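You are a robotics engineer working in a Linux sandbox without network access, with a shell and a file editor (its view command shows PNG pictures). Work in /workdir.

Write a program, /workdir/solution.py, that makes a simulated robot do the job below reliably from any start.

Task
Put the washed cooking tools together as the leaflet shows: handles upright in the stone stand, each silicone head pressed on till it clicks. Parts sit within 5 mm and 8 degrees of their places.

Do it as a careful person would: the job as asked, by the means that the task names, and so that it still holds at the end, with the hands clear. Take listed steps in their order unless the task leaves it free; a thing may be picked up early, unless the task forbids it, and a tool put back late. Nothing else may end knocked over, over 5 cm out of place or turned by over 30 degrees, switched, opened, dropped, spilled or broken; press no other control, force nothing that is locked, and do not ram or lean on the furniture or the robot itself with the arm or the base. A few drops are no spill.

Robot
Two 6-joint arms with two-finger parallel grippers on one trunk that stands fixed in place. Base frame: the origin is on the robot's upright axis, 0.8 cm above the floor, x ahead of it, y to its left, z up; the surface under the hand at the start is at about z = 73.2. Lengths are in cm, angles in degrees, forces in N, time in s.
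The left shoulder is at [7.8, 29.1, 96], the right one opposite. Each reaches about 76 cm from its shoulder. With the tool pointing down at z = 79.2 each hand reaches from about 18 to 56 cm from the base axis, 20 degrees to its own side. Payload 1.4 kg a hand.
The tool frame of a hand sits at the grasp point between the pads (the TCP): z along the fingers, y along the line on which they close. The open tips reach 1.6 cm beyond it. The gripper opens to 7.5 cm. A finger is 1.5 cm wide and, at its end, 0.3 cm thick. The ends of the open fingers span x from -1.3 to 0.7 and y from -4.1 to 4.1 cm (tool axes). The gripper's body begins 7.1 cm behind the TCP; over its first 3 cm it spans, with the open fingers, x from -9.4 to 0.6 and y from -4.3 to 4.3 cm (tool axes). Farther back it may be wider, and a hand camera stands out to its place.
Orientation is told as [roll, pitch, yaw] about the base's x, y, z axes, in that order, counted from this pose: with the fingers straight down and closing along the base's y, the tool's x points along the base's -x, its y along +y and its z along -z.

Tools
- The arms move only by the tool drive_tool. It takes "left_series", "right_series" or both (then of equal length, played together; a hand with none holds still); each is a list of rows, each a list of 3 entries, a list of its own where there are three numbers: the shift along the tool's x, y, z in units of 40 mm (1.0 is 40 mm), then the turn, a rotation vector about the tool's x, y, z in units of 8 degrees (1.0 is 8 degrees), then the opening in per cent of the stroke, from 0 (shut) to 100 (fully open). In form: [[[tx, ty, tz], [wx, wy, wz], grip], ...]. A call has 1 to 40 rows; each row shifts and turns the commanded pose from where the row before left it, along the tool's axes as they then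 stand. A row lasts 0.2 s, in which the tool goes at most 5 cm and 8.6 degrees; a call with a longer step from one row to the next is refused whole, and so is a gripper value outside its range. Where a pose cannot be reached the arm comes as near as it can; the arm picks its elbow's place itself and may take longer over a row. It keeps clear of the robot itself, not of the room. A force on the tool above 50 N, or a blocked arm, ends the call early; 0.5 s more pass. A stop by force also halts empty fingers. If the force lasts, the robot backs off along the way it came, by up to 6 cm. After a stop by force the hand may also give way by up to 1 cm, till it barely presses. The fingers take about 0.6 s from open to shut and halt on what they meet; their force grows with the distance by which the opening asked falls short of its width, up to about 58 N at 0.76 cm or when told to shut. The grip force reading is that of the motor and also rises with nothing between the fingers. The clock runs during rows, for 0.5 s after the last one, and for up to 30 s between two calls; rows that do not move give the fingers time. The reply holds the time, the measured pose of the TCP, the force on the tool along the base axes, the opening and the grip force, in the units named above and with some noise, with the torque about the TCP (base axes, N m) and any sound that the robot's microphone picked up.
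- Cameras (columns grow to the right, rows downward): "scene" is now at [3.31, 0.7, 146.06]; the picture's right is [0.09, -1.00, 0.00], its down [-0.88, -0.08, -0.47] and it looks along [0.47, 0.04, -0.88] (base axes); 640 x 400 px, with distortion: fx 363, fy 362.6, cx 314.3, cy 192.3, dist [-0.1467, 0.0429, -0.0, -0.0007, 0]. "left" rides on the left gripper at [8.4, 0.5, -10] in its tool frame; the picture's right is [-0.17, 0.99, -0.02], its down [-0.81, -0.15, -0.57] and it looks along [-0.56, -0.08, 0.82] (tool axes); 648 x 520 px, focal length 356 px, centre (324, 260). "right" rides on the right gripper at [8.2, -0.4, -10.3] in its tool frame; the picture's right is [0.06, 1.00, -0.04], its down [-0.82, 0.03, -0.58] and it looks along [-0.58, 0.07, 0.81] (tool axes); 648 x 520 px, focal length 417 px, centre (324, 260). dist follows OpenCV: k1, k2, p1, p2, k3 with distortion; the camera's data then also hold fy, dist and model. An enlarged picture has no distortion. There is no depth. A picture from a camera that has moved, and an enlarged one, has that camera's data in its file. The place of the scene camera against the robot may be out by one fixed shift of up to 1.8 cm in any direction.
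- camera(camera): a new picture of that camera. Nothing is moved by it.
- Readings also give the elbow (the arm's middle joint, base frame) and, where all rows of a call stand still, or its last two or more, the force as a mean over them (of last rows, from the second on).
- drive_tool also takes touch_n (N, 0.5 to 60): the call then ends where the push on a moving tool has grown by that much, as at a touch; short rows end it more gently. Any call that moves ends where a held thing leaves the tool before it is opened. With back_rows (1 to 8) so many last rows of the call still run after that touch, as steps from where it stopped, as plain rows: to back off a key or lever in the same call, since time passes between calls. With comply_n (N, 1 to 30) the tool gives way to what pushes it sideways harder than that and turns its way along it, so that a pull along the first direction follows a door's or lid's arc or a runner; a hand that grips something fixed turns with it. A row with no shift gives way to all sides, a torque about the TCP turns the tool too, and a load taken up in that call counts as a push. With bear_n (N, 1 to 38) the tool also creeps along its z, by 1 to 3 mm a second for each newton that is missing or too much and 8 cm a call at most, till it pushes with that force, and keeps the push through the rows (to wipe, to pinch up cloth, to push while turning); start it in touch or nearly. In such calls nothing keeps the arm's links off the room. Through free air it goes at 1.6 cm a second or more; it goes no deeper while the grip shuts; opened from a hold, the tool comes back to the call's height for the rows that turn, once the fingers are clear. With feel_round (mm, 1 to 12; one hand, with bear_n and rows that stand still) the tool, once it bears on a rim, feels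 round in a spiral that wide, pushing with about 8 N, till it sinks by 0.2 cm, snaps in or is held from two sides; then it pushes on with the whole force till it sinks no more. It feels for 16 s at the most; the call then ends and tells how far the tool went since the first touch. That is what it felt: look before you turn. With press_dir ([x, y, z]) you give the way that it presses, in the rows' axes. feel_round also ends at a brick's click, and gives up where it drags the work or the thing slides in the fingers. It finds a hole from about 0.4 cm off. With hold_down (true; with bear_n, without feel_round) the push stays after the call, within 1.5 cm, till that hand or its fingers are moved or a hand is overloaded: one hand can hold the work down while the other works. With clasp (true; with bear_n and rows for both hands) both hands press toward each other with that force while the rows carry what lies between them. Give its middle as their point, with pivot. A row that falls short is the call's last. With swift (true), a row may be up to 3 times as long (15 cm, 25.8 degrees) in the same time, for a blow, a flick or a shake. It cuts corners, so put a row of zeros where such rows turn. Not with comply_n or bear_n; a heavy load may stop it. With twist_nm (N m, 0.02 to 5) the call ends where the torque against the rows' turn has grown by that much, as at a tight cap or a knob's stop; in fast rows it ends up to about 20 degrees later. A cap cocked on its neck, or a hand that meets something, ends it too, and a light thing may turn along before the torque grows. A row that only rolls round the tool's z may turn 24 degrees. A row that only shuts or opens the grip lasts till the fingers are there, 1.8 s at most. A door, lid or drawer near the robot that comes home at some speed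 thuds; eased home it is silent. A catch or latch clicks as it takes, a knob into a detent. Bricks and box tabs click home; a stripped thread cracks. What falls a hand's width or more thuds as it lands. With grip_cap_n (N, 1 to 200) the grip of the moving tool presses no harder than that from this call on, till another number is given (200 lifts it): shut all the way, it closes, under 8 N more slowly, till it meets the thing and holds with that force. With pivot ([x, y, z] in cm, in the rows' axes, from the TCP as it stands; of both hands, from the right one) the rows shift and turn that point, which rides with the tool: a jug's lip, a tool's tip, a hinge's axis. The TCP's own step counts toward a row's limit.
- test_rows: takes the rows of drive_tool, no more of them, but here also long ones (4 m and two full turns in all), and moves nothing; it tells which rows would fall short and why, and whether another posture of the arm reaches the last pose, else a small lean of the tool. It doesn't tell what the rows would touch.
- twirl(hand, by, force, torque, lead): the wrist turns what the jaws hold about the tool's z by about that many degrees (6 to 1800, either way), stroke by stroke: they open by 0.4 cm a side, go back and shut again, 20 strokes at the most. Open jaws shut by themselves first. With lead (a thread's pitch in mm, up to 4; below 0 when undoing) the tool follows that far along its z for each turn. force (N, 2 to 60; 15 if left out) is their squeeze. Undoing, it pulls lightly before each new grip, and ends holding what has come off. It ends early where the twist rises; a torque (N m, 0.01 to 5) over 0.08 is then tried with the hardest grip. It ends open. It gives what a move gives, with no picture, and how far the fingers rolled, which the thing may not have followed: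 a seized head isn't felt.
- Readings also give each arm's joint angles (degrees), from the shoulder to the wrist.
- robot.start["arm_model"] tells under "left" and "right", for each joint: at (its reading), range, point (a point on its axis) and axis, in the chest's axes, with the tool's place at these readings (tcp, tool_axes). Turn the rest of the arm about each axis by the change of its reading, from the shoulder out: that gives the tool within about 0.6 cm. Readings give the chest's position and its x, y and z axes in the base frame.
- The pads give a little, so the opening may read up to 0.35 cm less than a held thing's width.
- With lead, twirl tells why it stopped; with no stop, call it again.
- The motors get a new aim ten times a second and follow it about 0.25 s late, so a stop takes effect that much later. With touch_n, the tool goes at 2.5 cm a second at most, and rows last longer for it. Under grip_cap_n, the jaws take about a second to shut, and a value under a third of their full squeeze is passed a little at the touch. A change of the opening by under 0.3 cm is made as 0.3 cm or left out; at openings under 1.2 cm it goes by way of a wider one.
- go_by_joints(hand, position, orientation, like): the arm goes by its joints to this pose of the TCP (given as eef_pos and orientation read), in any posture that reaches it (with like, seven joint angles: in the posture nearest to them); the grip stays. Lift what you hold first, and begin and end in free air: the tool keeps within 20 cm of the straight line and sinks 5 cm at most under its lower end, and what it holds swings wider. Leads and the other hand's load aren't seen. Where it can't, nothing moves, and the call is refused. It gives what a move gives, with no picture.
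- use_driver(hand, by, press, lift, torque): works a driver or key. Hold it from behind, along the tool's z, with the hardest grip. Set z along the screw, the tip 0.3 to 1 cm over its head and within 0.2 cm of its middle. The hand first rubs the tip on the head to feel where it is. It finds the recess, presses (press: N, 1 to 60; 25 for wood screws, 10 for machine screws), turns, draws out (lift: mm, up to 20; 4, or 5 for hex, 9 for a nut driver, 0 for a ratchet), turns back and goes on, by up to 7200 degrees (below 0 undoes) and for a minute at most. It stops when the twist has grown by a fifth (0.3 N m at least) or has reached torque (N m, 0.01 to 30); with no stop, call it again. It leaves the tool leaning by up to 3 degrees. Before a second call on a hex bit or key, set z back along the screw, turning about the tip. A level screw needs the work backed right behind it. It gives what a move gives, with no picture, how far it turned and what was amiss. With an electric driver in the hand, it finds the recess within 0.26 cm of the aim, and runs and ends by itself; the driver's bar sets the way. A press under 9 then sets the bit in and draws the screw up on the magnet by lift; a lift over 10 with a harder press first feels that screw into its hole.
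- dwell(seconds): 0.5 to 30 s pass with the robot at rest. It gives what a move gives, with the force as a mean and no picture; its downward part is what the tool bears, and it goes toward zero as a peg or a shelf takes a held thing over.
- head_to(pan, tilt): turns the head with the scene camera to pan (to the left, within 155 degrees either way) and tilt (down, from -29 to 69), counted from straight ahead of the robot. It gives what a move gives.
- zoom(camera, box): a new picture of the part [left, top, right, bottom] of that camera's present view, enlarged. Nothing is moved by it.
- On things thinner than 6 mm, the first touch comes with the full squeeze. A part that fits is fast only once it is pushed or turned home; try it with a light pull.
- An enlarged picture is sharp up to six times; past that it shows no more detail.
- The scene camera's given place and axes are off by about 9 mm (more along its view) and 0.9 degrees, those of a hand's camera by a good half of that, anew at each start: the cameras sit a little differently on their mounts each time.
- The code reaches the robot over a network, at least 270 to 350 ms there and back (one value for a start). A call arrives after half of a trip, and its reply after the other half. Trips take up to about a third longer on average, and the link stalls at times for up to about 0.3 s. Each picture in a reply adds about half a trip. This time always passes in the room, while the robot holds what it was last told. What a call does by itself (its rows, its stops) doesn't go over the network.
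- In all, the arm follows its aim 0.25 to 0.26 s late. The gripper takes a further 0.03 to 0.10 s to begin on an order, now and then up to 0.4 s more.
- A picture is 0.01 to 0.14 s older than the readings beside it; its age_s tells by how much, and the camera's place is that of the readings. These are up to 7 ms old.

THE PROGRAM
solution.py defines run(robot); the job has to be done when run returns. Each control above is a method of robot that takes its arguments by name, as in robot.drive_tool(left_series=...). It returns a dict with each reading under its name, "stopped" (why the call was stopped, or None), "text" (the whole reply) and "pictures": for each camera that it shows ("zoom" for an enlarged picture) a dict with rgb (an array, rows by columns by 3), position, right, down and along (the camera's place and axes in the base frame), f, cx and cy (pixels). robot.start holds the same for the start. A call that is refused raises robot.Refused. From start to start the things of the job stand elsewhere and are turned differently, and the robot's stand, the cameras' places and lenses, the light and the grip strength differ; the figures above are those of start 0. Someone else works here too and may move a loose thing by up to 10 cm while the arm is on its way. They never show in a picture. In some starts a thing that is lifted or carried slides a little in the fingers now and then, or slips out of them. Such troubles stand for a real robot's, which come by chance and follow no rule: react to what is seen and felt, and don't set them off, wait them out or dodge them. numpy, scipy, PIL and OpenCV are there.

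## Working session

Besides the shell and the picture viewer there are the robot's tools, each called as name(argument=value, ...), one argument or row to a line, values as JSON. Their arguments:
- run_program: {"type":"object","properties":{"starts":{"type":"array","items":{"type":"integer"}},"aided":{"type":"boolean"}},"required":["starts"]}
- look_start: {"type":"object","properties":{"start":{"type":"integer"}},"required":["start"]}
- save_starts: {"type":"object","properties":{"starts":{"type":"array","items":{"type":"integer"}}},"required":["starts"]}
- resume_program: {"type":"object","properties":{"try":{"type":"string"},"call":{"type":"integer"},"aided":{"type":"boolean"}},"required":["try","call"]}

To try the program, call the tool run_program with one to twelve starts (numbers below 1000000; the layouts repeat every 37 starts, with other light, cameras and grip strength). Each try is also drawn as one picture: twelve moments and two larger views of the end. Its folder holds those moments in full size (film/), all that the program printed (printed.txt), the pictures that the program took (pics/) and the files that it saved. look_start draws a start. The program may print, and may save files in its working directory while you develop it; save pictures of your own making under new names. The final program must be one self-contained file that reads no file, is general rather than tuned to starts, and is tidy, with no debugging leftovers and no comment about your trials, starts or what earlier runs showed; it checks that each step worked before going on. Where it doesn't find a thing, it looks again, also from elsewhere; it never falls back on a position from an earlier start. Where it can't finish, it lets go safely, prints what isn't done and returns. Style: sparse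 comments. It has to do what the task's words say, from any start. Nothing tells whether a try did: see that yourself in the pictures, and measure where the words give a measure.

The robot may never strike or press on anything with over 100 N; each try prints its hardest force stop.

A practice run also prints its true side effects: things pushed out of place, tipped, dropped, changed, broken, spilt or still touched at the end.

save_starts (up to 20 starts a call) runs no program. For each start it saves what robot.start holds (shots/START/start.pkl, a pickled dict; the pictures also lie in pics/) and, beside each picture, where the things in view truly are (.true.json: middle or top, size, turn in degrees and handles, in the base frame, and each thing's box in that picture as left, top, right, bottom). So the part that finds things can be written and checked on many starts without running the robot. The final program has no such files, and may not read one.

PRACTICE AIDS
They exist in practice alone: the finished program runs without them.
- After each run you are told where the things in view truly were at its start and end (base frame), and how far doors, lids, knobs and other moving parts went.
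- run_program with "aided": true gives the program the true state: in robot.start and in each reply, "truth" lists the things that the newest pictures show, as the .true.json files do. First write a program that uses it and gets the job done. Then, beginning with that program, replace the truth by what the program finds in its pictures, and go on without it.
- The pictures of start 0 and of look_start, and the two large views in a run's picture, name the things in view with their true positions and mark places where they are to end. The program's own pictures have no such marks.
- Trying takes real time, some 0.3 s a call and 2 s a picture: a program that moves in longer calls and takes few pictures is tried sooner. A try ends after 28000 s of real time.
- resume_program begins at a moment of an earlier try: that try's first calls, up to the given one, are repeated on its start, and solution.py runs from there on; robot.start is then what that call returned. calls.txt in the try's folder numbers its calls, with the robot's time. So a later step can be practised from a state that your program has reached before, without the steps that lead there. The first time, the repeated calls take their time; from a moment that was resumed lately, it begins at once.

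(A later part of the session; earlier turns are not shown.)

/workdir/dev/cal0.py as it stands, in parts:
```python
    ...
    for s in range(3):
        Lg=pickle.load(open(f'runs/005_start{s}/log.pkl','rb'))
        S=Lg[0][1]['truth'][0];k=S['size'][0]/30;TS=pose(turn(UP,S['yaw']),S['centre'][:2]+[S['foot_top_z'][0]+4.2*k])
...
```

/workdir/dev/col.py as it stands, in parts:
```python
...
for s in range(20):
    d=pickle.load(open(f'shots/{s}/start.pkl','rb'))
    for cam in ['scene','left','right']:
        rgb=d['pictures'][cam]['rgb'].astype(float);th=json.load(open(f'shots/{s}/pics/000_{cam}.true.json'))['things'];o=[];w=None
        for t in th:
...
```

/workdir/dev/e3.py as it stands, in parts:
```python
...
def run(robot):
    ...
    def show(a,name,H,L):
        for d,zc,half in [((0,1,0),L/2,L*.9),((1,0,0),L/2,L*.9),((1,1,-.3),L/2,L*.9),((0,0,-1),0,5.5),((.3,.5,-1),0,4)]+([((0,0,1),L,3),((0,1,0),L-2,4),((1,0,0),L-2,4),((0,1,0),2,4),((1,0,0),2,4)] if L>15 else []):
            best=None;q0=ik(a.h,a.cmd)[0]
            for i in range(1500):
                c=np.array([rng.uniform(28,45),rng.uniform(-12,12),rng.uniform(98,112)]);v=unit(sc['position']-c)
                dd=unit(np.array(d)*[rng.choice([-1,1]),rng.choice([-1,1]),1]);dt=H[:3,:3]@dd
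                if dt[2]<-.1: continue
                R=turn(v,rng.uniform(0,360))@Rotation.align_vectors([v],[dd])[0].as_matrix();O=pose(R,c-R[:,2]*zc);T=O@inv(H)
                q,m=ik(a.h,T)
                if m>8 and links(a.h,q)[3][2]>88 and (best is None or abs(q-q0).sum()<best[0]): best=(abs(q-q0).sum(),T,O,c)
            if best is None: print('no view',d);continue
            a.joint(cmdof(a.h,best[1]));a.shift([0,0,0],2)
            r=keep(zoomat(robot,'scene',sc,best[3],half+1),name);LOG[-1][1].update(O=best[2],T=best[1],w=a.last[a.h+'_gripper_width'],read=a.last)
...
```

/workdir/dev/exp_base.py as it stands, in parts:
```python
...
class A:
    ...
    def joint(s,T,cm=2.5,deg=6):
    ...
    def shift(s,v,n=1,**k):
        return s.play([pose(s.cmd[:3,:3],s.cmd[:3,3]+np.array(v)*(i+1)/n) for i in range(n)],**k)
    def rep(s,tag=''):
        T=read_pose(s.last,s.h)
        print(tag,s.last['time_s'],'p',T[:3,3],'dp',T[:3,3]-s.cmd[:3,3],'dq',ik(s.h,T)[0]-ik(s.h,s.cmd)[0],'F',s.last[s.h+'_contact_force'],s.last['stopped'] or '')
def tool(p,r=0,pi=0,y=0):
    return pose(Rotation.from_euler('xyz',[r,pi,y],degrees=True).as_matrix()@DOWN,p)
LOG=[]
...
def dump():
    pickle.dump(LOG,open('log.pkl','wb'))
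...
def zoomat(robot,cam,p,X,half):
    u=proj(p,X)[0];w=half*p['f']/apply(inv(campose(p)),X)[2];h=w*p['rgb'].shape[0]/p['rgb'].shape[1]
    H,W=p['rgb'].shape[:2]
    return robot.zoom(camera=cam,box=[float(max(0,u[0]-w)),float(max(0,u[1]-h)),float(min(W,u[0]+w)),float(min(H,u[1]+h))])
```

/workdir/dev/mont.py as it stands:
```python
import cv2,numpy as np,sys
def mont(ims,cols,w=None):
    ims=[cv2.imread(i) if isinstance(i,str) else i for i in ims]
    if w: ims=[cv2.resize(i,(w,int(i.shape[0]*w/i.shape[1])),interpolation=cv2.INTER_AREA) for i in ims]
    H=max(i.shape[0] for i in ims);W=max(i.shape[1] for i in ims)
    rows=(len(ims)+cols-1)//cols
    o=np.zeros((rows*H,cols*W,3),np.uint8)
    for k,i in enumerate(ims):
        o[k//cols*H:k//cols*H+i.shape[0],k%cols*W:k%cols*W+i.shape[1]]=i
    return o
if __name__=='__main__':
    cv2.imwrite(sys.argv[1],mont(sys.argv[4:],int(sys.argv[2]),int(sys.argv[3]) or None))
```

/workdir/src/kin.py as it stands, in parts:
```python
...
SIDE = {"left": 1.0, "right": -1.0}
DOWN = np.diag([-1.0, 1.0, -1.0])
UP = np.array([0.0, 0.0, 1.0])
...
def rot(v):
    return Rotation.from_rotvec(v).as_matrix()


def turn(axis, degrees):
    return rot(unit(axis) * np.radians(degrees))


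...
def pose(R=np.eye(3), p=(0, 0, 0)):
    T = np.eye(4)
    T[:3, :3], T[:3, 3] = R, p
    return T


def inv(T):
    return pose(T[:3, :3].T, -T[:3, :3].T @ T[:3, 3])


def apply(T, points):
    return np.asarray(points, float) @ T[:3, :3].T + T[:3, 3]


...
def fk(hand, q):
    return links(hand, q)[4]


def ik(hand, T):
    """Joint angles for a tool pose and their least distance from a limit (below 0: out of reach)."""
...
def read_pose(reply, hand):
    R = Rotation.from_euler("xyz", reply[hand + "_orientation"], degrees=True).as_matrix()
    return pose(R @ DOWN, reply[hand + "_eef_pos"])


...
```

View /workdir/view/a.png

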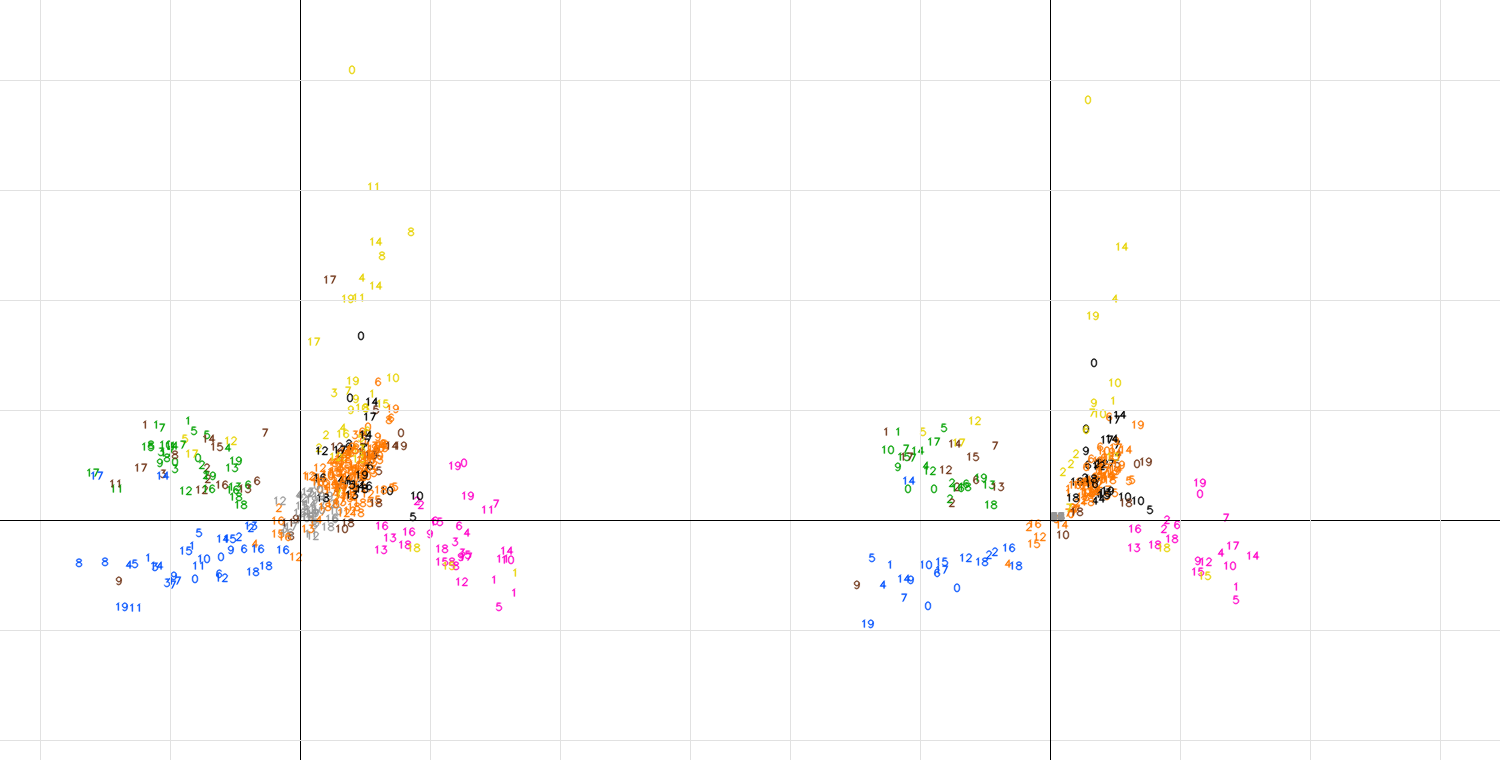

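```bash
cd /workdir; cat > src/view.py <<'E'
from kin import *
import cv2

# Hue span (degrees) and least strength of each colour, in log(R/G), log(G/B).
HUES = {"pink": (-50, 26, 0.22), "green": (110, 178, 0.14), "yellow": (54, 96, 0.22),
        "blue": (186, 245, 0.14), "handle": (15, 80, 0.0)}


def camera_pose(picture):
    u, _, v = np.linalg.svd(np.column_stack([picture["right"], picture["down"], picture["along"]]))
    return pose(u @ v, picture["position"])


def chroma(rgb):
    log = np.log(rgb + 6.0)
    return log[..., :2] - log[..., 1:]


def ramp(x, low, high):
    return np.clip((x - low) / (high - low), 0.0, 1.0)


def sample(image, points):
    points = np.asarray(points, np.float32)
    return cv2.remap(image, points, None, cv2.INTER_LINEAR, borderMode=cv2.BORDER_REPLICATE)


class View:
    """A picture free of distortion, with its camera's data."""

    def __init__(self, picture, camera, cast=(0.0, 0.0)):
        self.camera, self.nominal, self.f = camera, camera_pose(picture), picture["f"]
        self.centre = np.array([picture["cx"], picture["cy"]]) - 0.5
        rgb = np.ascontiguousarray(picture["rgb"][..., :3])
        if "dist" in picture:
            K = np.array([[self.f, 0, self.centre[0]], [0, self.f, self.centre[1]], [0, 0, 1]])
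            rgb = cv2.undistort(rgb, K, np.array(picture["dist"], float))
        self.rgb = cv2.GaussianBlur(rgb.astype(np.float32), (0, 0), 0.7)
        self.size = np.array(rgb.shape[1::-1])
        self.lab = cv2.cvtColor((self.rgb / 255.0) ** 0.8, cv2.COLOR_RGB2Lab) * np.float32([0.6, 1.0, 1.0])
        self.cast = np.float32(cast)
        self.maps = {}

    def project(self, points):
        return points[..., :2] / np.maximum(points[..., 2:], 0.5) * self.f + self.centre

    def ray(self, pixel):
        return np.append((np.asarray(pixel) - self.centre) / self.f, 1.0)

    def shows(self, pixels, border=4):
        return ((pixels > border) & (pixels < self.size - 1 - border)).all(-1)

    def likeness(self, kind):
        """How well each pixel's colour suits that kind of thing, from 0 to 1."""
        if kind not in self.maps:
            rgb = cv2.GaussianBlur(self.rgb, (0, 0), 1.0)
            c, light = chroma(rgb) - self.cast, rgb.mean(2)
            strength = np.hypot(c[..., 0], c[..., 1])
            if kind in HUES:
                low, high, least = HUES[kind]
                off = abs((np.degrees(np.arctan2(c[..., 1], c[..., 0])) - (low + high) / 2 + 180) % 360 - 180)
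                like = ramp(off - (high - low) / 2, 10, 0)
                if kind == "handle":
                    like = np.maximum(like * ramp(strength, 0.04, 0.12), ramp(light, 200, 230)) * ramp(light, 25, 60)
                else:
                    like *= ramp(strength * (1 + 1.5 * ramp(light, 150, 230)), least / 2, least)
            else:
                like = ramp(strength, 0.45, 0.25)
            self.maps[kind] = like.astype(np.float32)
        return self.maps[kind]

    def responses(self, kind, shrink):
        """Edge strength with that colour inside, for 16 outward directions, in a shrunk picture."""
        if (kind, shrink) not in self.maps:
            lab, like = (cv2.resize(a, None, fx=1 / shrink, fy=1 / shrink, interpolation=cv2.INTER_AREA)
                         for a in (self.lab, self.likeness(kind)))
            gx, gy = cv2.Scharr(lab, -1, 1, 0) / 16, cv2.Scharr(lab, -1, 0, 1) / 16
            xx, xy, yy = (gx * gx).sum(2), (gx * gy).sum(2), (gy * gy).sum(2)
            maps = []
            for k in range(16):
                c, s = np.float32(np.cos(k * np.pi / 8)), np.float32(np.sin(k * np.pi / 8))
                across = np.maximum(c * c * xx + 2 * c * s * xy + s * s * yy, 0)
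                edge = np.maximum(np.sqrt(across) - 1.3 * np.sqrt(np.maximum(xx + yy - across, 0)) - 1, 0)
                inner = cv2.warpAffine(like, np.float32([[1, 0, 1.7 * c], [0, 1, 1.7 * s]]), like.shape[::-1])
                edge = edge / (edge + 5) * (0.1 + 0.9 * inner)
                maps.append(0.3 * edge + 0.7 * cv2.dilate(edge, np.ones((3, 3))))
            self.maps[kind, shrink] = np.array(maps)
        return self.maps[kind, shrink]

    def slide(self, kind, pixels, normals, reach, shrink):
        """Scores of an outline for all shifts within reach, and those shifts."""
        maps, r = self.responses(kind, shrink), int(np.ceil(reach / shrink))
        cells = np.round((pixels + 0.5) / shrink - 0.5).astype(int)
        ways = np.round(np.arctan2(normals[:, 1], normals[:, 0]) * 8 / np.pi).astype(int) % 16
        total = np.zeros((2 * r + 1, 2 * r + 1), np.float32)
        for (x, y), way in zip(cells.tolist(), ways.tolist()):
            x0, y0 = max(x - r, 0), max(y - r, 0)
            patch = maps[way, y0:max(y + r + 1, 0), x0:max(x + r + 1, 0)]
            total[y0 - y + r:y0 - y + r + patch.shape[0], x0 - x + r:x0 - x + r + patch.shape[1]] += patch
        steps = np.arange(-r, r + 1) * shrink
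        return total / max(len(cells), 1), np.stack(np.meshgrid(steps, steps), -1)

    def edges(self, kind, pixels, normals, reach):
        """Offset along each normal to the likeliest edge, and how clear that edge is."""
        steps = np.arange(-2 * int(reach) - 8, 2 * int(reach) + 9) / 2
        lines = pixels[:, None] + steps[:, None] * normals[:, None]
        along = (normals[:, ::-1] * [1, -1])[:, None]
        profile = sum(sample(self.lab, lines + k * along) for k in (-2, 0, 2)) / 3
        slope = np.linalg.norm(profile[:, 8:-4] - profile[:, 4:-8], axis=2)
        steps = steps[6:-6]
        score = slope / (slope + 6) * np.exp(-0.5 * (steps / reach) ** 2)
        if kind:
            like = sample(self.likeness(kind), lines)
            score *= (0.15 + 0.85 * like[:, :-12]) * (1 - 0.35 * like[:, 12:])
        peak = (slope[:, 1:-1] >= slope[:, :-2]) & (slope[:, 1:-1] >= slope[:, 2:])
        i, j = np.arange(len(pixels)), (score[:, 1:-1] * peak).argmax(1) + 1
        a, b, c = slope[i, j - 1], slope[i, j], slope[i, j + 1]
        offset = steps[j] + 0.25 * np.clip((c - a) / np.maximum(2 * b - a - c, 1e-6), -1, 1)
        clear = ramp(b, 1.5, 6.0) * peak[i, j - 1]
        return offset, clear * (0.3 + 0.7 * like[i, j] if kind else 1.0)


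def outline(view, T, solid, count=160):
    """Points on a solid's silhouette: vertex pairs, weights between them and outward normals."""
    vertices, pieces = solid
    seen = apply(T, vertices)
    U = view.project(seen)
    starts, ends = [], []
    mask = np.zeros(view.size[::-1], np.uint8)
    for piece in pieces:
        if seen[piece, 2].min() > 2.0:
            hull = piece[cv2.convexHull(np.float32(U[piece]), returnPoints=False).ravel()]
            cv2.fillConvexPoly(mask, np.int32(np.clip(U[hull], -2e4, 2e4) * 16), 1, shift=4)
            starts.append(hull)
            ends.append(np.append(hull[1:], hull[0]))
    if not starts:
        return np.zeros(0, int), np.zeros(0, int), np.zeros((0, 1)), np.zeros((0, 2))
    a, b = np.concatenate(starts), np.concatenate(ends)
    length = np.linalg.norm(U[b] - U[a], axis=1) + 1e-9
    run = np.cumsum(length)
    at = np.arange(0.0, run[-1], max(2.0, run[-1] / 3000))
    e = np.searchsorted(run, at)
    a, b, w = a[e], b[e], (1 - (run[e] - at) / length[e])[:, None]
    normals = (U[b] - U[a])[:, ::-1] * [1, -1] / length[e, None]
    probe = view.project(seen[a] * (1 - w) + seen[b] * w) + 1.8 * normals
    keep = np.flatnonzero(view.shows(probe))
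    cell = np.round(probe[keep]).astype(int)
    keep = keep[mask[cell[:, 1], cell[:, 0]] == 0]
    if len(keep) > count:
        keep = keep[np.linspace(0, len(keep) - 1, count).astype(int)]
    return a[keep], b[keep], w[keep], normals[keep]


def loft(rings):
    """A solid as vertices and convex pieces, one between each two rings."""
    n = len(rings[0])
    return np.vstack(rings), [np.arange(i * n, (i + 2) * n) for i in range(len(rings) - 1)]


def ring(z, width, thickness, squareness):
    t = np.arange(24) * np.pi / 12
    c, s = (np.sign(v) * np.abs(np.round(v, 9)) ** (2 / squareness) for v in (np.cos(t), np.sin(t)))
    return np.column_stack([c * width / 2, s * thickness / 2, np.full(24, z)])
E
cat > dev/fing.py <<'E'
import sys,pickle;sys.path[:0]=['src','dev']
from view import *
from mont import mont
from scipy.optimize import least_squares
np.set_printoptions(precision=2,suppress=True,linewidth=170)
def dT(x): return pose(rot(x[3:]),x[:3])
# z, xfront, xback, yin, yout front, yout back
G0=np.array([[1.6,.5,-.3,0,.18,.18],[1.35,.65,-.5,0,.3,.3],[0,.65,-1.4,0,.6,.6],[-1.5,.65,-2.4,0,1.,1.],[-3,.65,-3.5,.1,1.7,1.4],[-4.5,.65,-5,.2,2.5,1.8]])
def solid(G,w):
    V=[];P=[]
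    for s in(1,-1):
        v,p=loft([np.array([[xf,s*(w/2+yi),z],[xf,s*(w/2+yf),z],[xb,s*(w/2+yb),z],[xb,s*(w/2+yi),z]]) for z,xf,xb,yi,yf,yb in G]);P+=[i+len(v)*len(V) for i in p];V.append(v)
    return np.vstack(V),P
items=[];groups=[]
def group(sig): groups.append(dict(x=np.zeros(6),sig=np.array(sig)));return len(groups)-1
for s in range(20):
    d=pickle.load(open(f'shots/{s}/start.pkl','rb'))
    L=pickle.load(open(f'runs/005_start{s}/log.pkl','rb')) if s<3 else []
    for h in SIDE:
        g=group([.35]*3+[.006]*3);X=inv(read_pose(d,h))@camera_pose(d['pictures'][h])
        items.append(dict(v=View(d['pictures'][h],h),T=inv(X),w=7.49,g=g))
        for r,w in zip([r for t,r in L if t=='fing' and h in r['pictures']],[0,None,None,7.49]):
            if w is not None: items.append(dict(v=View(r['pictures'][h],h),T=inv(X),w=w,g=g))
    for r,a in zip([r for t,r in L if t=='grip'][1::2],[0,-50,40,110]):
        T=pose(Rotation.from_euler('xyz',[0,-80,-60],degrees=True).as_matrix()@DOWN@turn(UP,a),[40,0,100]);v=View(r['pictures']['zoom'],'scene')
        off=[[-0.43,0.82,-0.69,0.01,-1.45,-2.12],[-1.79,0.37,0.4,0.75,-3.1,0.61],[-0.75,-0.45,0.48,0.53,-1.53,-2.9]][s]
        items.append(dict(v=v,T=inv(v.nominal)@fk('left',ik('left',T)[0]+off),w=7.49,g=group([1.5]*3+[.015]*3)))
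for t,r in pickle.load(open('runs/006_start0/log.pkl','rb'))[1:11]:
    v=View(r['pictures']['zoom'],'scene');items.append(dict(v=v,T=inv(v.nominal@pose(rot(np.radians([-.77,.21,0])),[-.08,-.19,-2.9]))@r['T'],w=r['w'],g=group([.7]*3+[.015]*3)))
G=G0.copy()
def pts(it,G): V=solid(G,it['w'])[0];a,b,w,n=it['o'];return V[a]*(1-w)+V[b]*w
def cur(it,x=None): return it['T']@dT(groups[it['g']]['x'] if x is None else x)
def contour(it):
    it['o']=outline(it['v'],cur(it),solid(G,it['w']),260);k=pts(it,G)[:,2]>-4.3;it['o']=[a[k] for a in it['o']];return it['v'].project(apply(cur(it),pts(it,G))),it['o'][3]
done=set()
for it in items:
    if it['g'] in done: continue
    done.add(it['g']);u,n=contour(it);sc,sh=it['v'].slide('finger',u,n,30 if it['v'].camera!='scene' else 90,4);b=sh.reshape(-1,2)[sc.argmax()]
    groups[it['g']]['x'][:3]=it['T'][:3,:3].T@np.append(b,0)*(it['T'][2,3]-1.5)/it['v'].f;it['v'].maps={}
SG=np.tile([.001,.3,.6,.1,.5,.5],(6,1));SG[0,0]=.1;SG[1,0]=.1
for R in [14,10,8,6,5,4,3,3,3,3]:
    D=G.size+6*len(groups);H=np.diag(1/np.concatenate([SG.ravel()]+[g['sig'] for g in groups])**2);gr=H@np.concatenate([(G-G0).ravel()]+[g['x'] for g in groups])
    for it in items:
        u,n=contour(it);off,cl=it['v'].edges('finger',u,n,R);x=groups[it['g']]['x']
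        f=lambda G,x:((it['v'].project(apply(cur(it,x),pts(it,G)))-u)*n).sum(1)
        J=np.column_stack([f(G+1e-4*e.reshape(G.shape),x) for e in np.eye(G.size)]+[f(G,x+1e-4*e) for e in np.eye(6)])/1e-4
        w=cl/(1+(off/(R/3))**2)/(R*R);idx=np.r_[:G.size,G.size+6*it['g']+np.arange(6)];H[np.ix_(idx,idx)]+=J.T@(J*w[:,None]);gr[idx]-=J.T@(w*off)
        it['q']=((abs(off)<1.5)*(cl>.3)).mean();it['u']=u;it['ok']=abs(off)<1.5
    d=-np.linalg.solve(H,gr);G=G+d[:G.size].reshape(G.shape)
    for i,g in enumerate(groups): g['x']=g['x']+d[G.size+6*i:][:6]
print(G);print(np.array([it['q'] for it in items]))
X=np.array([g['x'] for g in groups if g['sig'][0]==.35]);print(X.mean(0),X.std(0)*[1,1,1,57,57,57])
print(np.array([g['x']*[1,1,1,57,57,57] for g in groups[-10:]]))
ims=[]
for it in items[:8]+items[-10:-2]:
    im=it['v'].rgb[...,::-1].astype(np.uint8).copy()
    for p,ok in zip(it['u'],it['ok']): cv2.circle(im,tuple(np.int32(p)),2,(0,255,0) if ok else (0,0,255),-1)
    ims.append(im[-400:])
cv2.imwrite('view/a.png',mont(ims,4,400))
E
time python3 dev/fing.py
```

```text
[[ 1.33  0.59 -0.28 -0.01  0.16  0.16]
 [ 1.24  0.69 -0.47 -0.04  0.21  0.2 ]
 [-0.    0.78 -1.65 -0.01  0.38  0.43]
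 [-1.5   0.76 -2.72  0.01  0.66  0.69]
 [-3.    0.78 -3.86  0.06  1.27  1.29]
 [-4.5   0.78 -5.41  0.19  1.91  1.49]]
[0.96 0.92 0.98 0.96 0.83 0.96 0.63 0.51 0.75 0.55 0.98 0.88 0.97 0.97 0.89 0.97 0.54 0.52 0.54 0.62 0.97 0.92 0.97 0.93 0.9  0.96 0.58 0.52 0.67 0.55 0.96 0.97 0.99
 0.96 0.96 0.95 0.97 0.96 0.95 0.94 0.95 0.95 0.95 0.94 0.97 0.95 0.97 0.96 0.97 0.98 0.98 0.96 0.97 0.96 0.97 0.97 0.95 0.94 0.97 0.96 0.98 0.97 0.97 0.94 0.7  0.74
 0.72 0.63 0.93 0.96 0.65 0.88 0.61 0.56]
[ 0.01  0.03 -0.02  0.    0.   -0.  ] [0.4  0.31 0.42 0.21 0.1  0.13]
[[-0.19 -0.    0.05  0.25 -0.06  0.69]
 [ 0.2   0.02  0.67  0.9  -0.24  0.44]
 [-0.14 -0.04 -0.01  0.21  0.01  0.63]
 [ 0.12 -0.01  0.76  0.68 -0.34  0.23]
 [-0.72  0.2   0.04 -0.01  0.95 -0.54]
 [ 0.49 -0.13  0.09 -0.72  0.11  0.38]
 [-0.7   0.14 -0.08  0.38 -0.81  0.99]
 [-0.11  0.05 -0.23 -0.3  -0.05 -0.67]
 [ 0.92  0.1   0.31 -0.6   0.13 -0.03]
 [-1.47 -0.02  0.03  0.03 -0.41 -0.45]]
real	0m6.621s
user	0m5.953s
sys	0m0.853s
```

View /workdir/view/a.png

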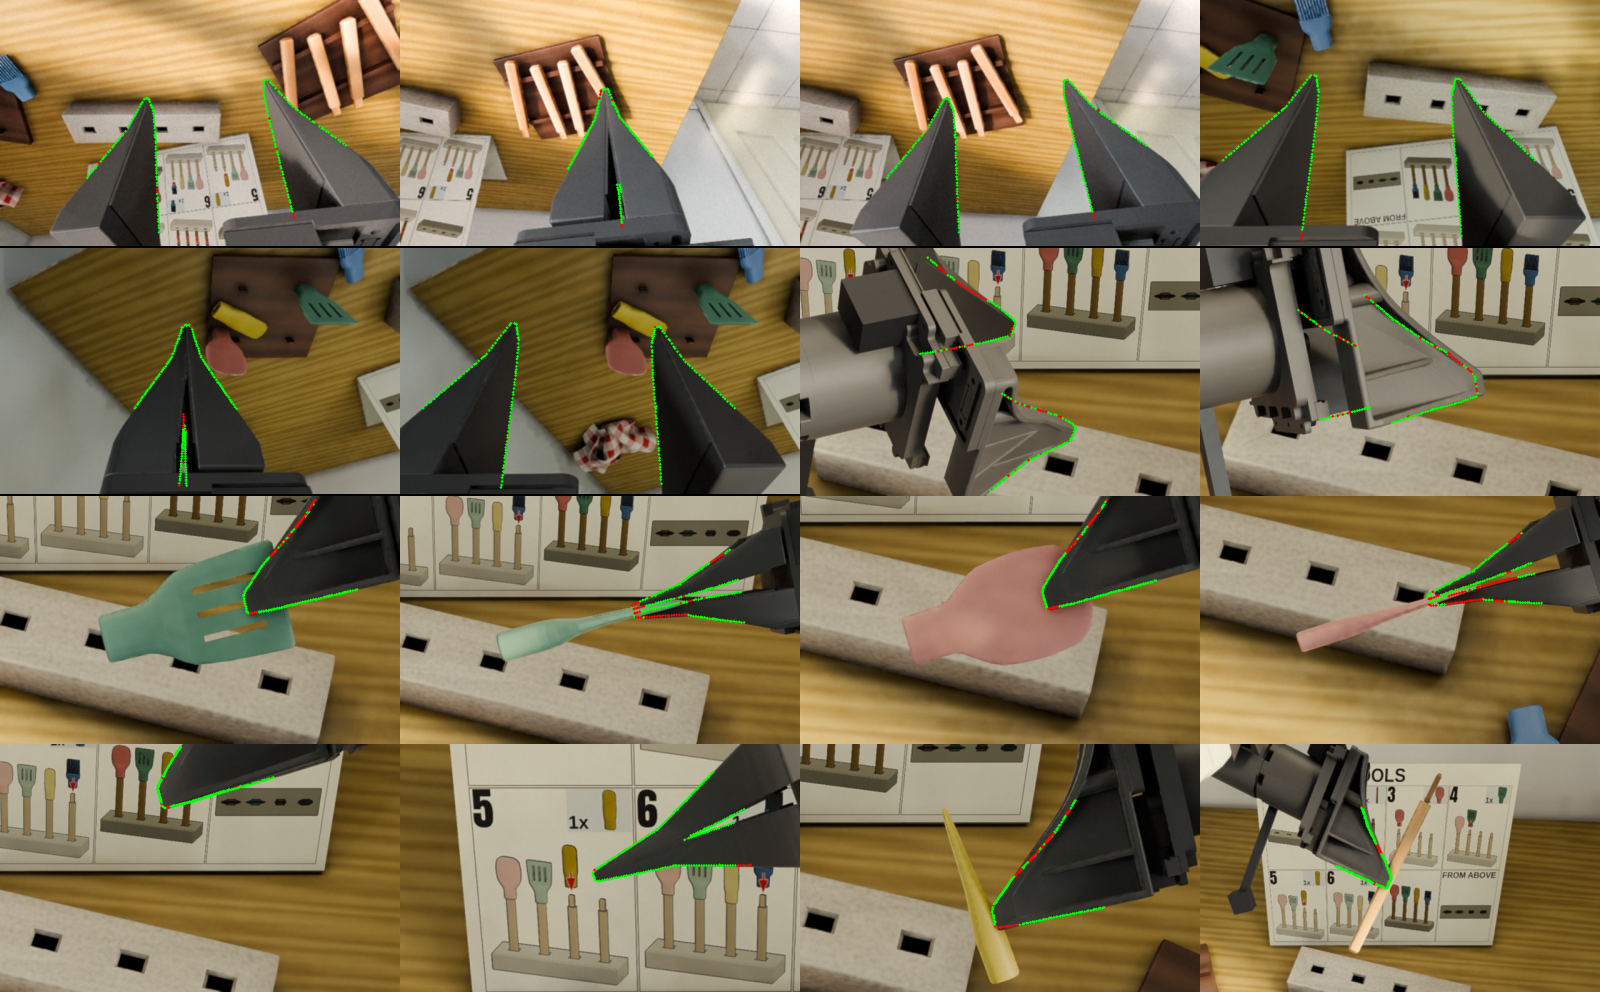

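```bash
cd /workdir; cat > dev/shape.py <<'E'
import sys,pickle;sys.path[:0]=['src','dev']
from view import *
from mont import mont
np.set_printoptions(precision=2,suppress=True,linewidth=170)
def dT(x): return pose(rot(x[3:]),x[:3])
N=[[0,2.45,1.5,3.5],[1.9,2.45,1.5,3.5]]
SH={'handle':[[0,1.5,.8,4],[.3,1.9,1.2,4],[16.2,1.9,1.2,4],[16.21,1.3,.5,8],[18.5,1.3,.5,8],[18.8,1.0,.2,8]],
'pink':N+[[2.6,2.8,1.4,3],[3.4,4,1.25,2.5],[4.4,5,1,2.2],[5.6,5.6,.7,2.2],[7,5.8,.5,2.2],[8.2,5.5,.35,2.2],[9.2,4.4,.25,2.2],[9.6,3.3,.2,2.2],[9.8,2,.15,2.2]],
'green':N+[[2.6,2.9,1.45,3],[3.4,4.2,1.2,2.5],[4.2,5.1,.8,2.5],[5,5.5,.6,3],[7,5.8,.45,5],[9.5,5.7,.3,5],[9.8,5.5,.15,5]],
'yellow':N+[[2.8,2.7,1.4,3.2],[4,3.15,1.15,3],[6,3.3,.75,3],[8.5,3.3,.4,3],[9.2,2.9,.28,3],[9.7,1.7,.18,3]],
'blue':N+[[2.4,2.7,1.5,3.5],[3.2,3.9,1.5,3.5],[3.7,4.2,1.5,3.5],[4.5,4.1,1.4,3.5],[4.6,3.9,1.2,6],[8.4,3.9,1.1,6],[8.7,3.7,.9,6]]}
OFF={(0,'left'):[-0.43,0.82,-0.69,0.01,-1.45,-2.12,0.06,-0.14,-0.36,0.01,0.35,0.26],(0,'right'):[-0.74,0.25,0.05,0.82,-0.78,4.7,0.16,-0.16,-0.07,-0.07,-0.14,-0.04],
(1,'left'):[-1.79,0.37,0.4,0.75,-3.1,0.61,-0.17,-0.06,0.28,-0.13,0.28,0.28],(1,'right'):[-0.04,0.17,0.46,0.,0.56,0.19,-0.1,0.08,0.79,-0.04,-0.04,0.]}
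K=[30.8/30,27.8/30];ims=[];out={}
for kind in sys.argv[1:]:
    G0=np.array(SH[kind],float);G=G0.copy();Lh=G0[-1,0]/2;items=[];groups={}
    solid=lambda G,k:(lambda v,p:((v-UP*Lh)*k,p))(*loft([ring(*g) for g in G]))
    def group(key,sig): return groups.setdefault(key,dict(x=np.zeros(6),sig=np.array(sig),i=len(groups)))
    for s in range(2):
        L=pickle.load(open(f'runs/007_start{s}/log.pkl','rb'));st=L[0][1];objs={}
        for t,r in L:
            if kind not in t: continue
            h=r['h'];X=inv(read_pose(st,h))@camera_pose(st['pictures'][h]);v=View(r['pictures']['zoom'],h,[(.08,.14),(0,0)][s]);o=np.array(OFF[s,h])
            C=fk(h,ik(h,v.nominal@inv(X))[0]+o[:6])@X@dT(o[6:]*[1,1,1,.01745,.01745,.01745])
            if v.shows(v.project(apply(inv(C),r['t']['centre'])),60): objs.setdefault(str(r['t']['centre']),[]).append((v,C,r['t']))
        for key,vs in objs.items():
            t=vs[0][2];best=None;Rs=[turn(UP,t['yaw'])@turn([1,0,0],g*t['tilt']) for g in(1,-1)]
            if kind=='blue' and s==0: Rs=[R@turn(UP,a) for R in Rs for a in(0,30,-30,60,-60,90)]
            for R in Rs:
                O=pose(R,t['centre']);tot=0
                for v,C,_ in vs:
                    V,P=solid(G,K[s]);a,b,w,n=outline(v,inv(C)@O,(V,P));tot+=v.slide(kind,v.project(apply(inv(C)@O,V[a]*(1-w)+V[b]*w)),n,20,6)[0].max()
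                if best is None or tot>best[0]: best=(tot,O)
            for v,C,_ in vs: items.append(dict(v=v,T=inv(C)@best[1],k=K[s],g=[group((s,key),[.2]*3+[.05,.05,.2]),group(len(items),[.12]*3+[.005]*3)]));v.maps={}
        del L
    for i,(t,r) in enumerate(pickle.load(open('runs/006_start0/log.pkl','rb'))):
        if t!=kind or i in(9,10): continue
        v=View(r['pictures']['zoom'],'scene',(.08,.14));T=inv(v.nominal@pose(rot(np.radians([-.77,.21,0])),[-.08,-.19,-2.9]))@r['O']@pose(p=UP*Lh*K[0]);best=None
        for a in range(-24,25,3) if kind!='handle' else range(-3,4):
            T2=pose(turn(UP,a)@T[:3,:3],T[:3,3]);V,P=solid(G,K[0]);a,b,w,n=outline(v,T2,(V,P));sc,sh=v.slide(kind,v.project(apply(T2,V[a]*(1-w)+V[b]*w)),n,100,4)
            T2[:2,3]+=sh.reshape(-1,2)[sc.argmax()]*T[2,3]/v.f
            if best is None or sc.max()>best[0]: best=(sc.max(),T2)
        items.append(dict(v=v,T=best[1],k=K[0],g=[group(('a',i),[.4]*3+[.03,.03,.03]),group(('b',i),[.01]*6)]))
    def pts(it,V): a,b,w,n=it['o'];return (V[a]*(1-w)+V[b]*w)*it['k']
    def cur(it,e=0): return it['T']@dT(it['g'][0]['x']+it['g'][1]['x']+e)
    SG=np.tile([.1,.4,.2,.7],(len(G),1));SG[0,0]=.001
    if kind=='handle': SG[2:4,0]=.4
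    for R in [24,16,12,10,8,6,5,4,4,3,3,3]:
        H=np.diag(1/np.concatenate([SG.ravel()]+[g['sig'] for g in groups.values()])**2);gr=H@np.concatenate([(G-G0).ravel()]+[g['x'] for g in groups.values()])
        V=solid(G,1)[0];Vs=[solid(G+1e-4*e.reshape(G.shape),1)[0] for e in np.eye(G.size)]
        for it in items:
            v=it['v'];T=cur(it);it['o']=outline(v,T,solid(G,it['k']),260);n=it['o'][3];u=v.project(apply(T,pts(it,V)));off,cl=v.edges(kind,u,n,R)
            f=lambda V,T:((v.project(apply(T,pts(it,V)))-u)*n).sum(1)
            Jp=[f(V,cur(it,1e-4*e)) for e in np.eye(6)];J=np.column_stack([f(W,T)*(R<13) for W in Vs]+Jp+Jp)/1e-4
            w=cl**2/(1+(off/(R/3))**2)/(R*R);idx=np.r_[:G.size,G.size+6*it['g'][0]['i']+np.arange(6),G.size+6*it['g'][1]['i']+np.arange(6)];H[np.ix_(idx,idx)]+=J.T@(J*w[:,None]);gr[idx]-=J.T@(w*off)
            it['q']=((abs(off)<2)*(cl>.3)).mean();it['u']=u;it['ok']=abs(off)<2
        d=-np.linalg.solve(H,gr);G=G+d[:G.size].reshape(G.shape);G[:,2]=np.maximum(G[:,2],.1)
        for g in groups.values(): g['x']=g['x']+d[G.size+6*g['i']:][:6]
    print(kind,np.round(G,2).tolist());print(np.array([it['q'] for it in items]))
    for it in [items[i] for i in (1,4,12,-2,-1)]:
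        im=it['v'].rgb[...,::-1].astype(np.uint8).copy()
        for p,ok in zip(it['u'],it['ok']): cv2.circle(im,tuple(np.int32(p)),2,(0,255,0) if ok else (0,0,255),-1)
        ims.append(im)
cv2.imwrite('view/a.png',mont(ims,5,330))
E
time python3 dev/shape.py handle pink green yellow blue
```

```text
handle [[-0.0, 1.35, 0.79, 4.04], [0.25, 1.9, 1.18, 4.31], [15.98, 1.93, 1.22, 3.8], [16.01, 1.4, 0.54, 8.09], [18.52, 1.37, 0.52, 8.19], [18.78, 1.0, 0.23, 8.0]]
[0.97 0.98 1.   0.93 1.   1.   1.   0.99 0.99 1.   1.   0.93 1.   0.93 0.91 0.98 0.34 0.75 0.73 0.78 0.69 0.81 0.79 0.65 0.75 0.8  0.8  0.7  0.59 0.79 0.81 0.6  0.95
 0.98 1.  ]
pink [[-0.0, 2.63, 1.62, 2.8], [1.95, 2.69, 1.59, 3.06], [2.55, 3.0, 1.54, 3.17], [3.4, 4.29, 1.36, 2.85], [4.37, 5.41, 1.03, 2.74], [5.62, 5.76, 0.78, 2.78], [6.99, 5.82, 0.58, 2.77], [8.39, 5.44, 0.44, 2.61], [9.11, 4.7, 0.37, 2.35], [9.57, 3.35, 0.25, 2.17], [9.74, 2.02, 0.18, 2.39]]
[0.99 1.   0.99 1.   0.83 0.88 0.85 0.92 0.96 0.91 1.   0.97 0.99 0.98 1.   1.   0.93 0.57 1.   0.89 0.54]
green [[-0.0, 2.6, 1.61, 2.79], [1.91, 2.69, 1.63, 2.79], [2.61, 2.89, 1.59, 2.92], [3.42, 3.89, 1.39, 2.6], [4.23, 4.95, 0.86, 2.78], [5.01, 5.28, 0.69, 2.94], [7.01, 5.62, 0.36, 4.53], [9.59, 5.82, 0.32, 3.21], [9.75, 5.3, 0.1, 4.85]]
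[0.96 1.   0.99 1.   0.98 0.97 1.   1.   1.   1.   1.   1.   1.   1.   0.97 1.   1.   1.   1.   1.   0.9  0.93]
yellow [[-0.0, 2.61, 1.64, 2.78], [1.93, 2.7, 1.62, 2.92], [2.79, 2.92, 1.5, 3.11], [3.93, 3.26, 1.17, 3.05], [5.96, 3.34, 0.77, 2.87], [8.58, 3.32, 0.49, 2.9], [9.29, 2.84, 0.31, 3.08], [9.69, 1.49, 0.14, 2.85]]
[0.99 0.87 1.   1.   1.   0.9  0.79 1.   1.   1.   0.18 0.77 0.87 0.79 0.93 0.   0.27 0.35 0.54 0.77 0.95]
blue [[0.0, 2.59, 1.54, 2.93], [1.91, 2.7, 1.56, 2.97], [2.32, 2.8, 1.55, 2.97], [3.08, 3.98, 1.49, 2.8], [3.71, 4.16, 1.45, 2.79], [4.44, 4.18, 1.35, 3.04], [4.59, 3.85, 1.16, 6.65], [8.42, 3.78, 1.08, 6.83], [8.62, 3.72, 0.89, 6.4]]
[0.87 1.   0.73 0.98 0.76 0.95 0.98 0.23 0.98 0.36 0.96 0.97 0.16 0.16 0.19 0.98 0.9  0.03 0.32]
real	0m10.089s
user	0m10.001s
sys	0m0.406s
```

View /workdir/view/a.png

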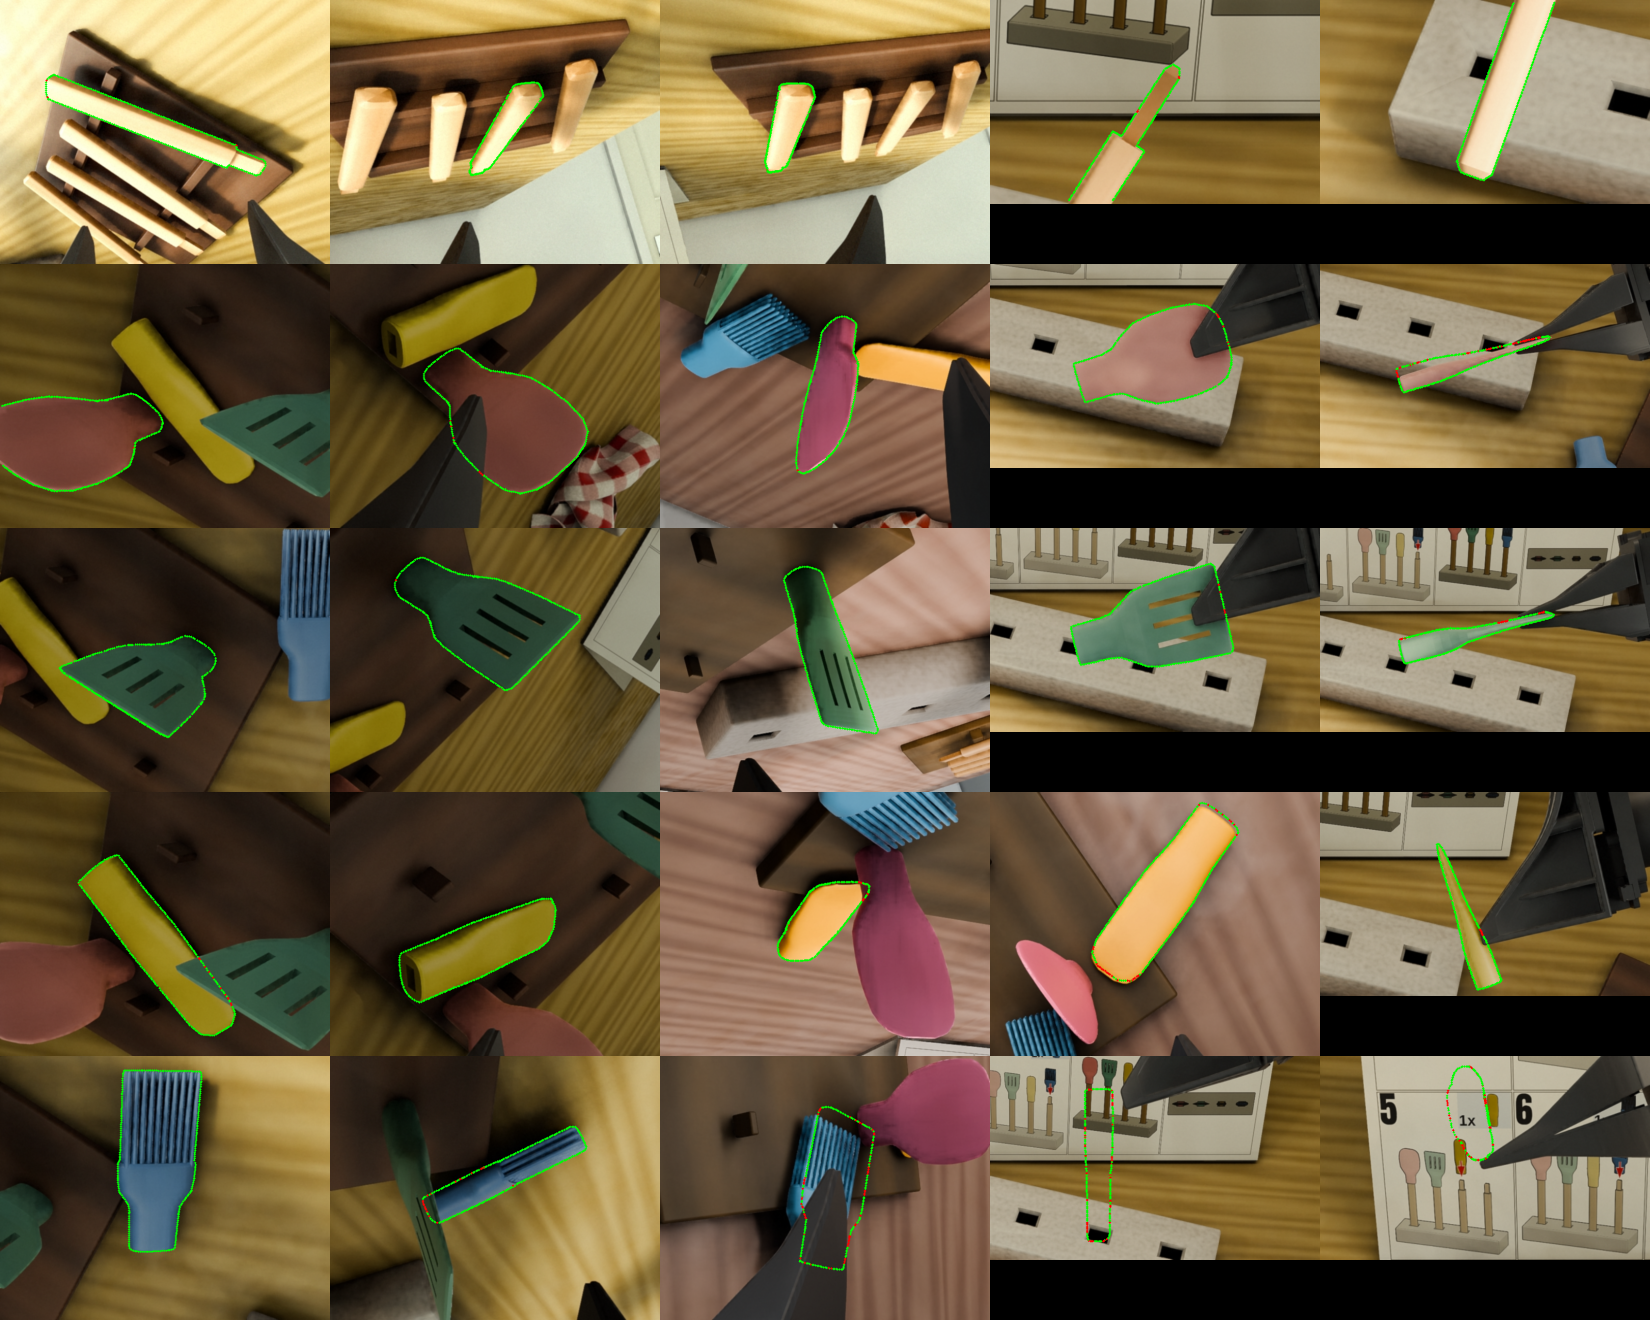

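```bash
cd /workdir
cat > dev/e5.py <<'E'
OFF={'left':np.array([-0.43,0.82,-0.69,0.01,-1.45,-2.12]),'right':np.array([-0.74,0.25,0.05,0.82,-0.78,4.7])}
def cmdof(h,T): 
    q,m=ik(h,T);assert m>0,(q,m);return fk(h,q-OFF[h])
def run(robot):
    sc=robot.start['pictures']['scene']
    L,R=A(robot,'left'),A(robot,'right')
    R.joint(tool([24,-42,99],y=-20))
    L.g=0;T=tool([49.5,0,80.5],0,-45,-30);L.joint(cmdof('left',pose(p=UP*8)@T));L.shift([0,0,-8],5);L.shift([0,0,0],2);L.rep('free');keep(robot.camera(camera='left'),'press');LOG[-1][1]['read']=L.last
    for i in range(14):
        L.shift([0,0,-.3],1);L.shift([0,0,0],2);L.rep('press');print('    M',L.last['left_moment']);keep(robot.camera(camera='left'),'press');LOG[-1][1].update(read=L.last,cmd=L.cmd)
        if abs(L.last['left_contact_force'][2])>28: break
    L.shift([0,0,12],6)
    TL=tool([36,0,98],0,-60,-55);L.g=35;L.joint(cmdof('left',TL))
    best=None
    for a in range(0,360,15):
        for b in (0,180):
            TR=TL@pose(p=[0,0,.5])@pose(turn([0,0,1],a)@turn([1,0,0],90)@turn([0,0,1],b));m=min(ik('right',TR@pose(p=[0,0,-d]))[1] for d in(2,12))
            if m>3 and TR[:3,2]@TL[:3,0]<-.45 and (best is None or m>best[0]): best=(m,TR,a,b)
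    print(best);TR=best[1];R.g=40;R.joint(cmdof('right',TR@pose(p=[0,0,-12])))
    for d in [8,6,5,4,3.5]:
        rows=R.rows([cmdof('right',TR@pose(p=[0,0,-d]))]);print(robot.test_rows(right_series=rows)['text'])
        R.joint(cmdof('right',TR@pose(p=[0,0,-d])),1);R.rep(d);L.last=R.last;L.rep('  L')
    for d in [3,2,1,0,-2]: print(d,robot.test_rows(right_series=R.rows([cmdof('right',TR@pose(p=[0,0,-d]))])))
    zoomat(robot,'scene',sc,TL[:3,3],20)
    R.joint(cmdof('right',TR@pose(p=[0,0,-12])));dump()
E
cat src/kin.py dev/exp_base.py dev/e5.py > solution.py
```

```text
(no output)
```

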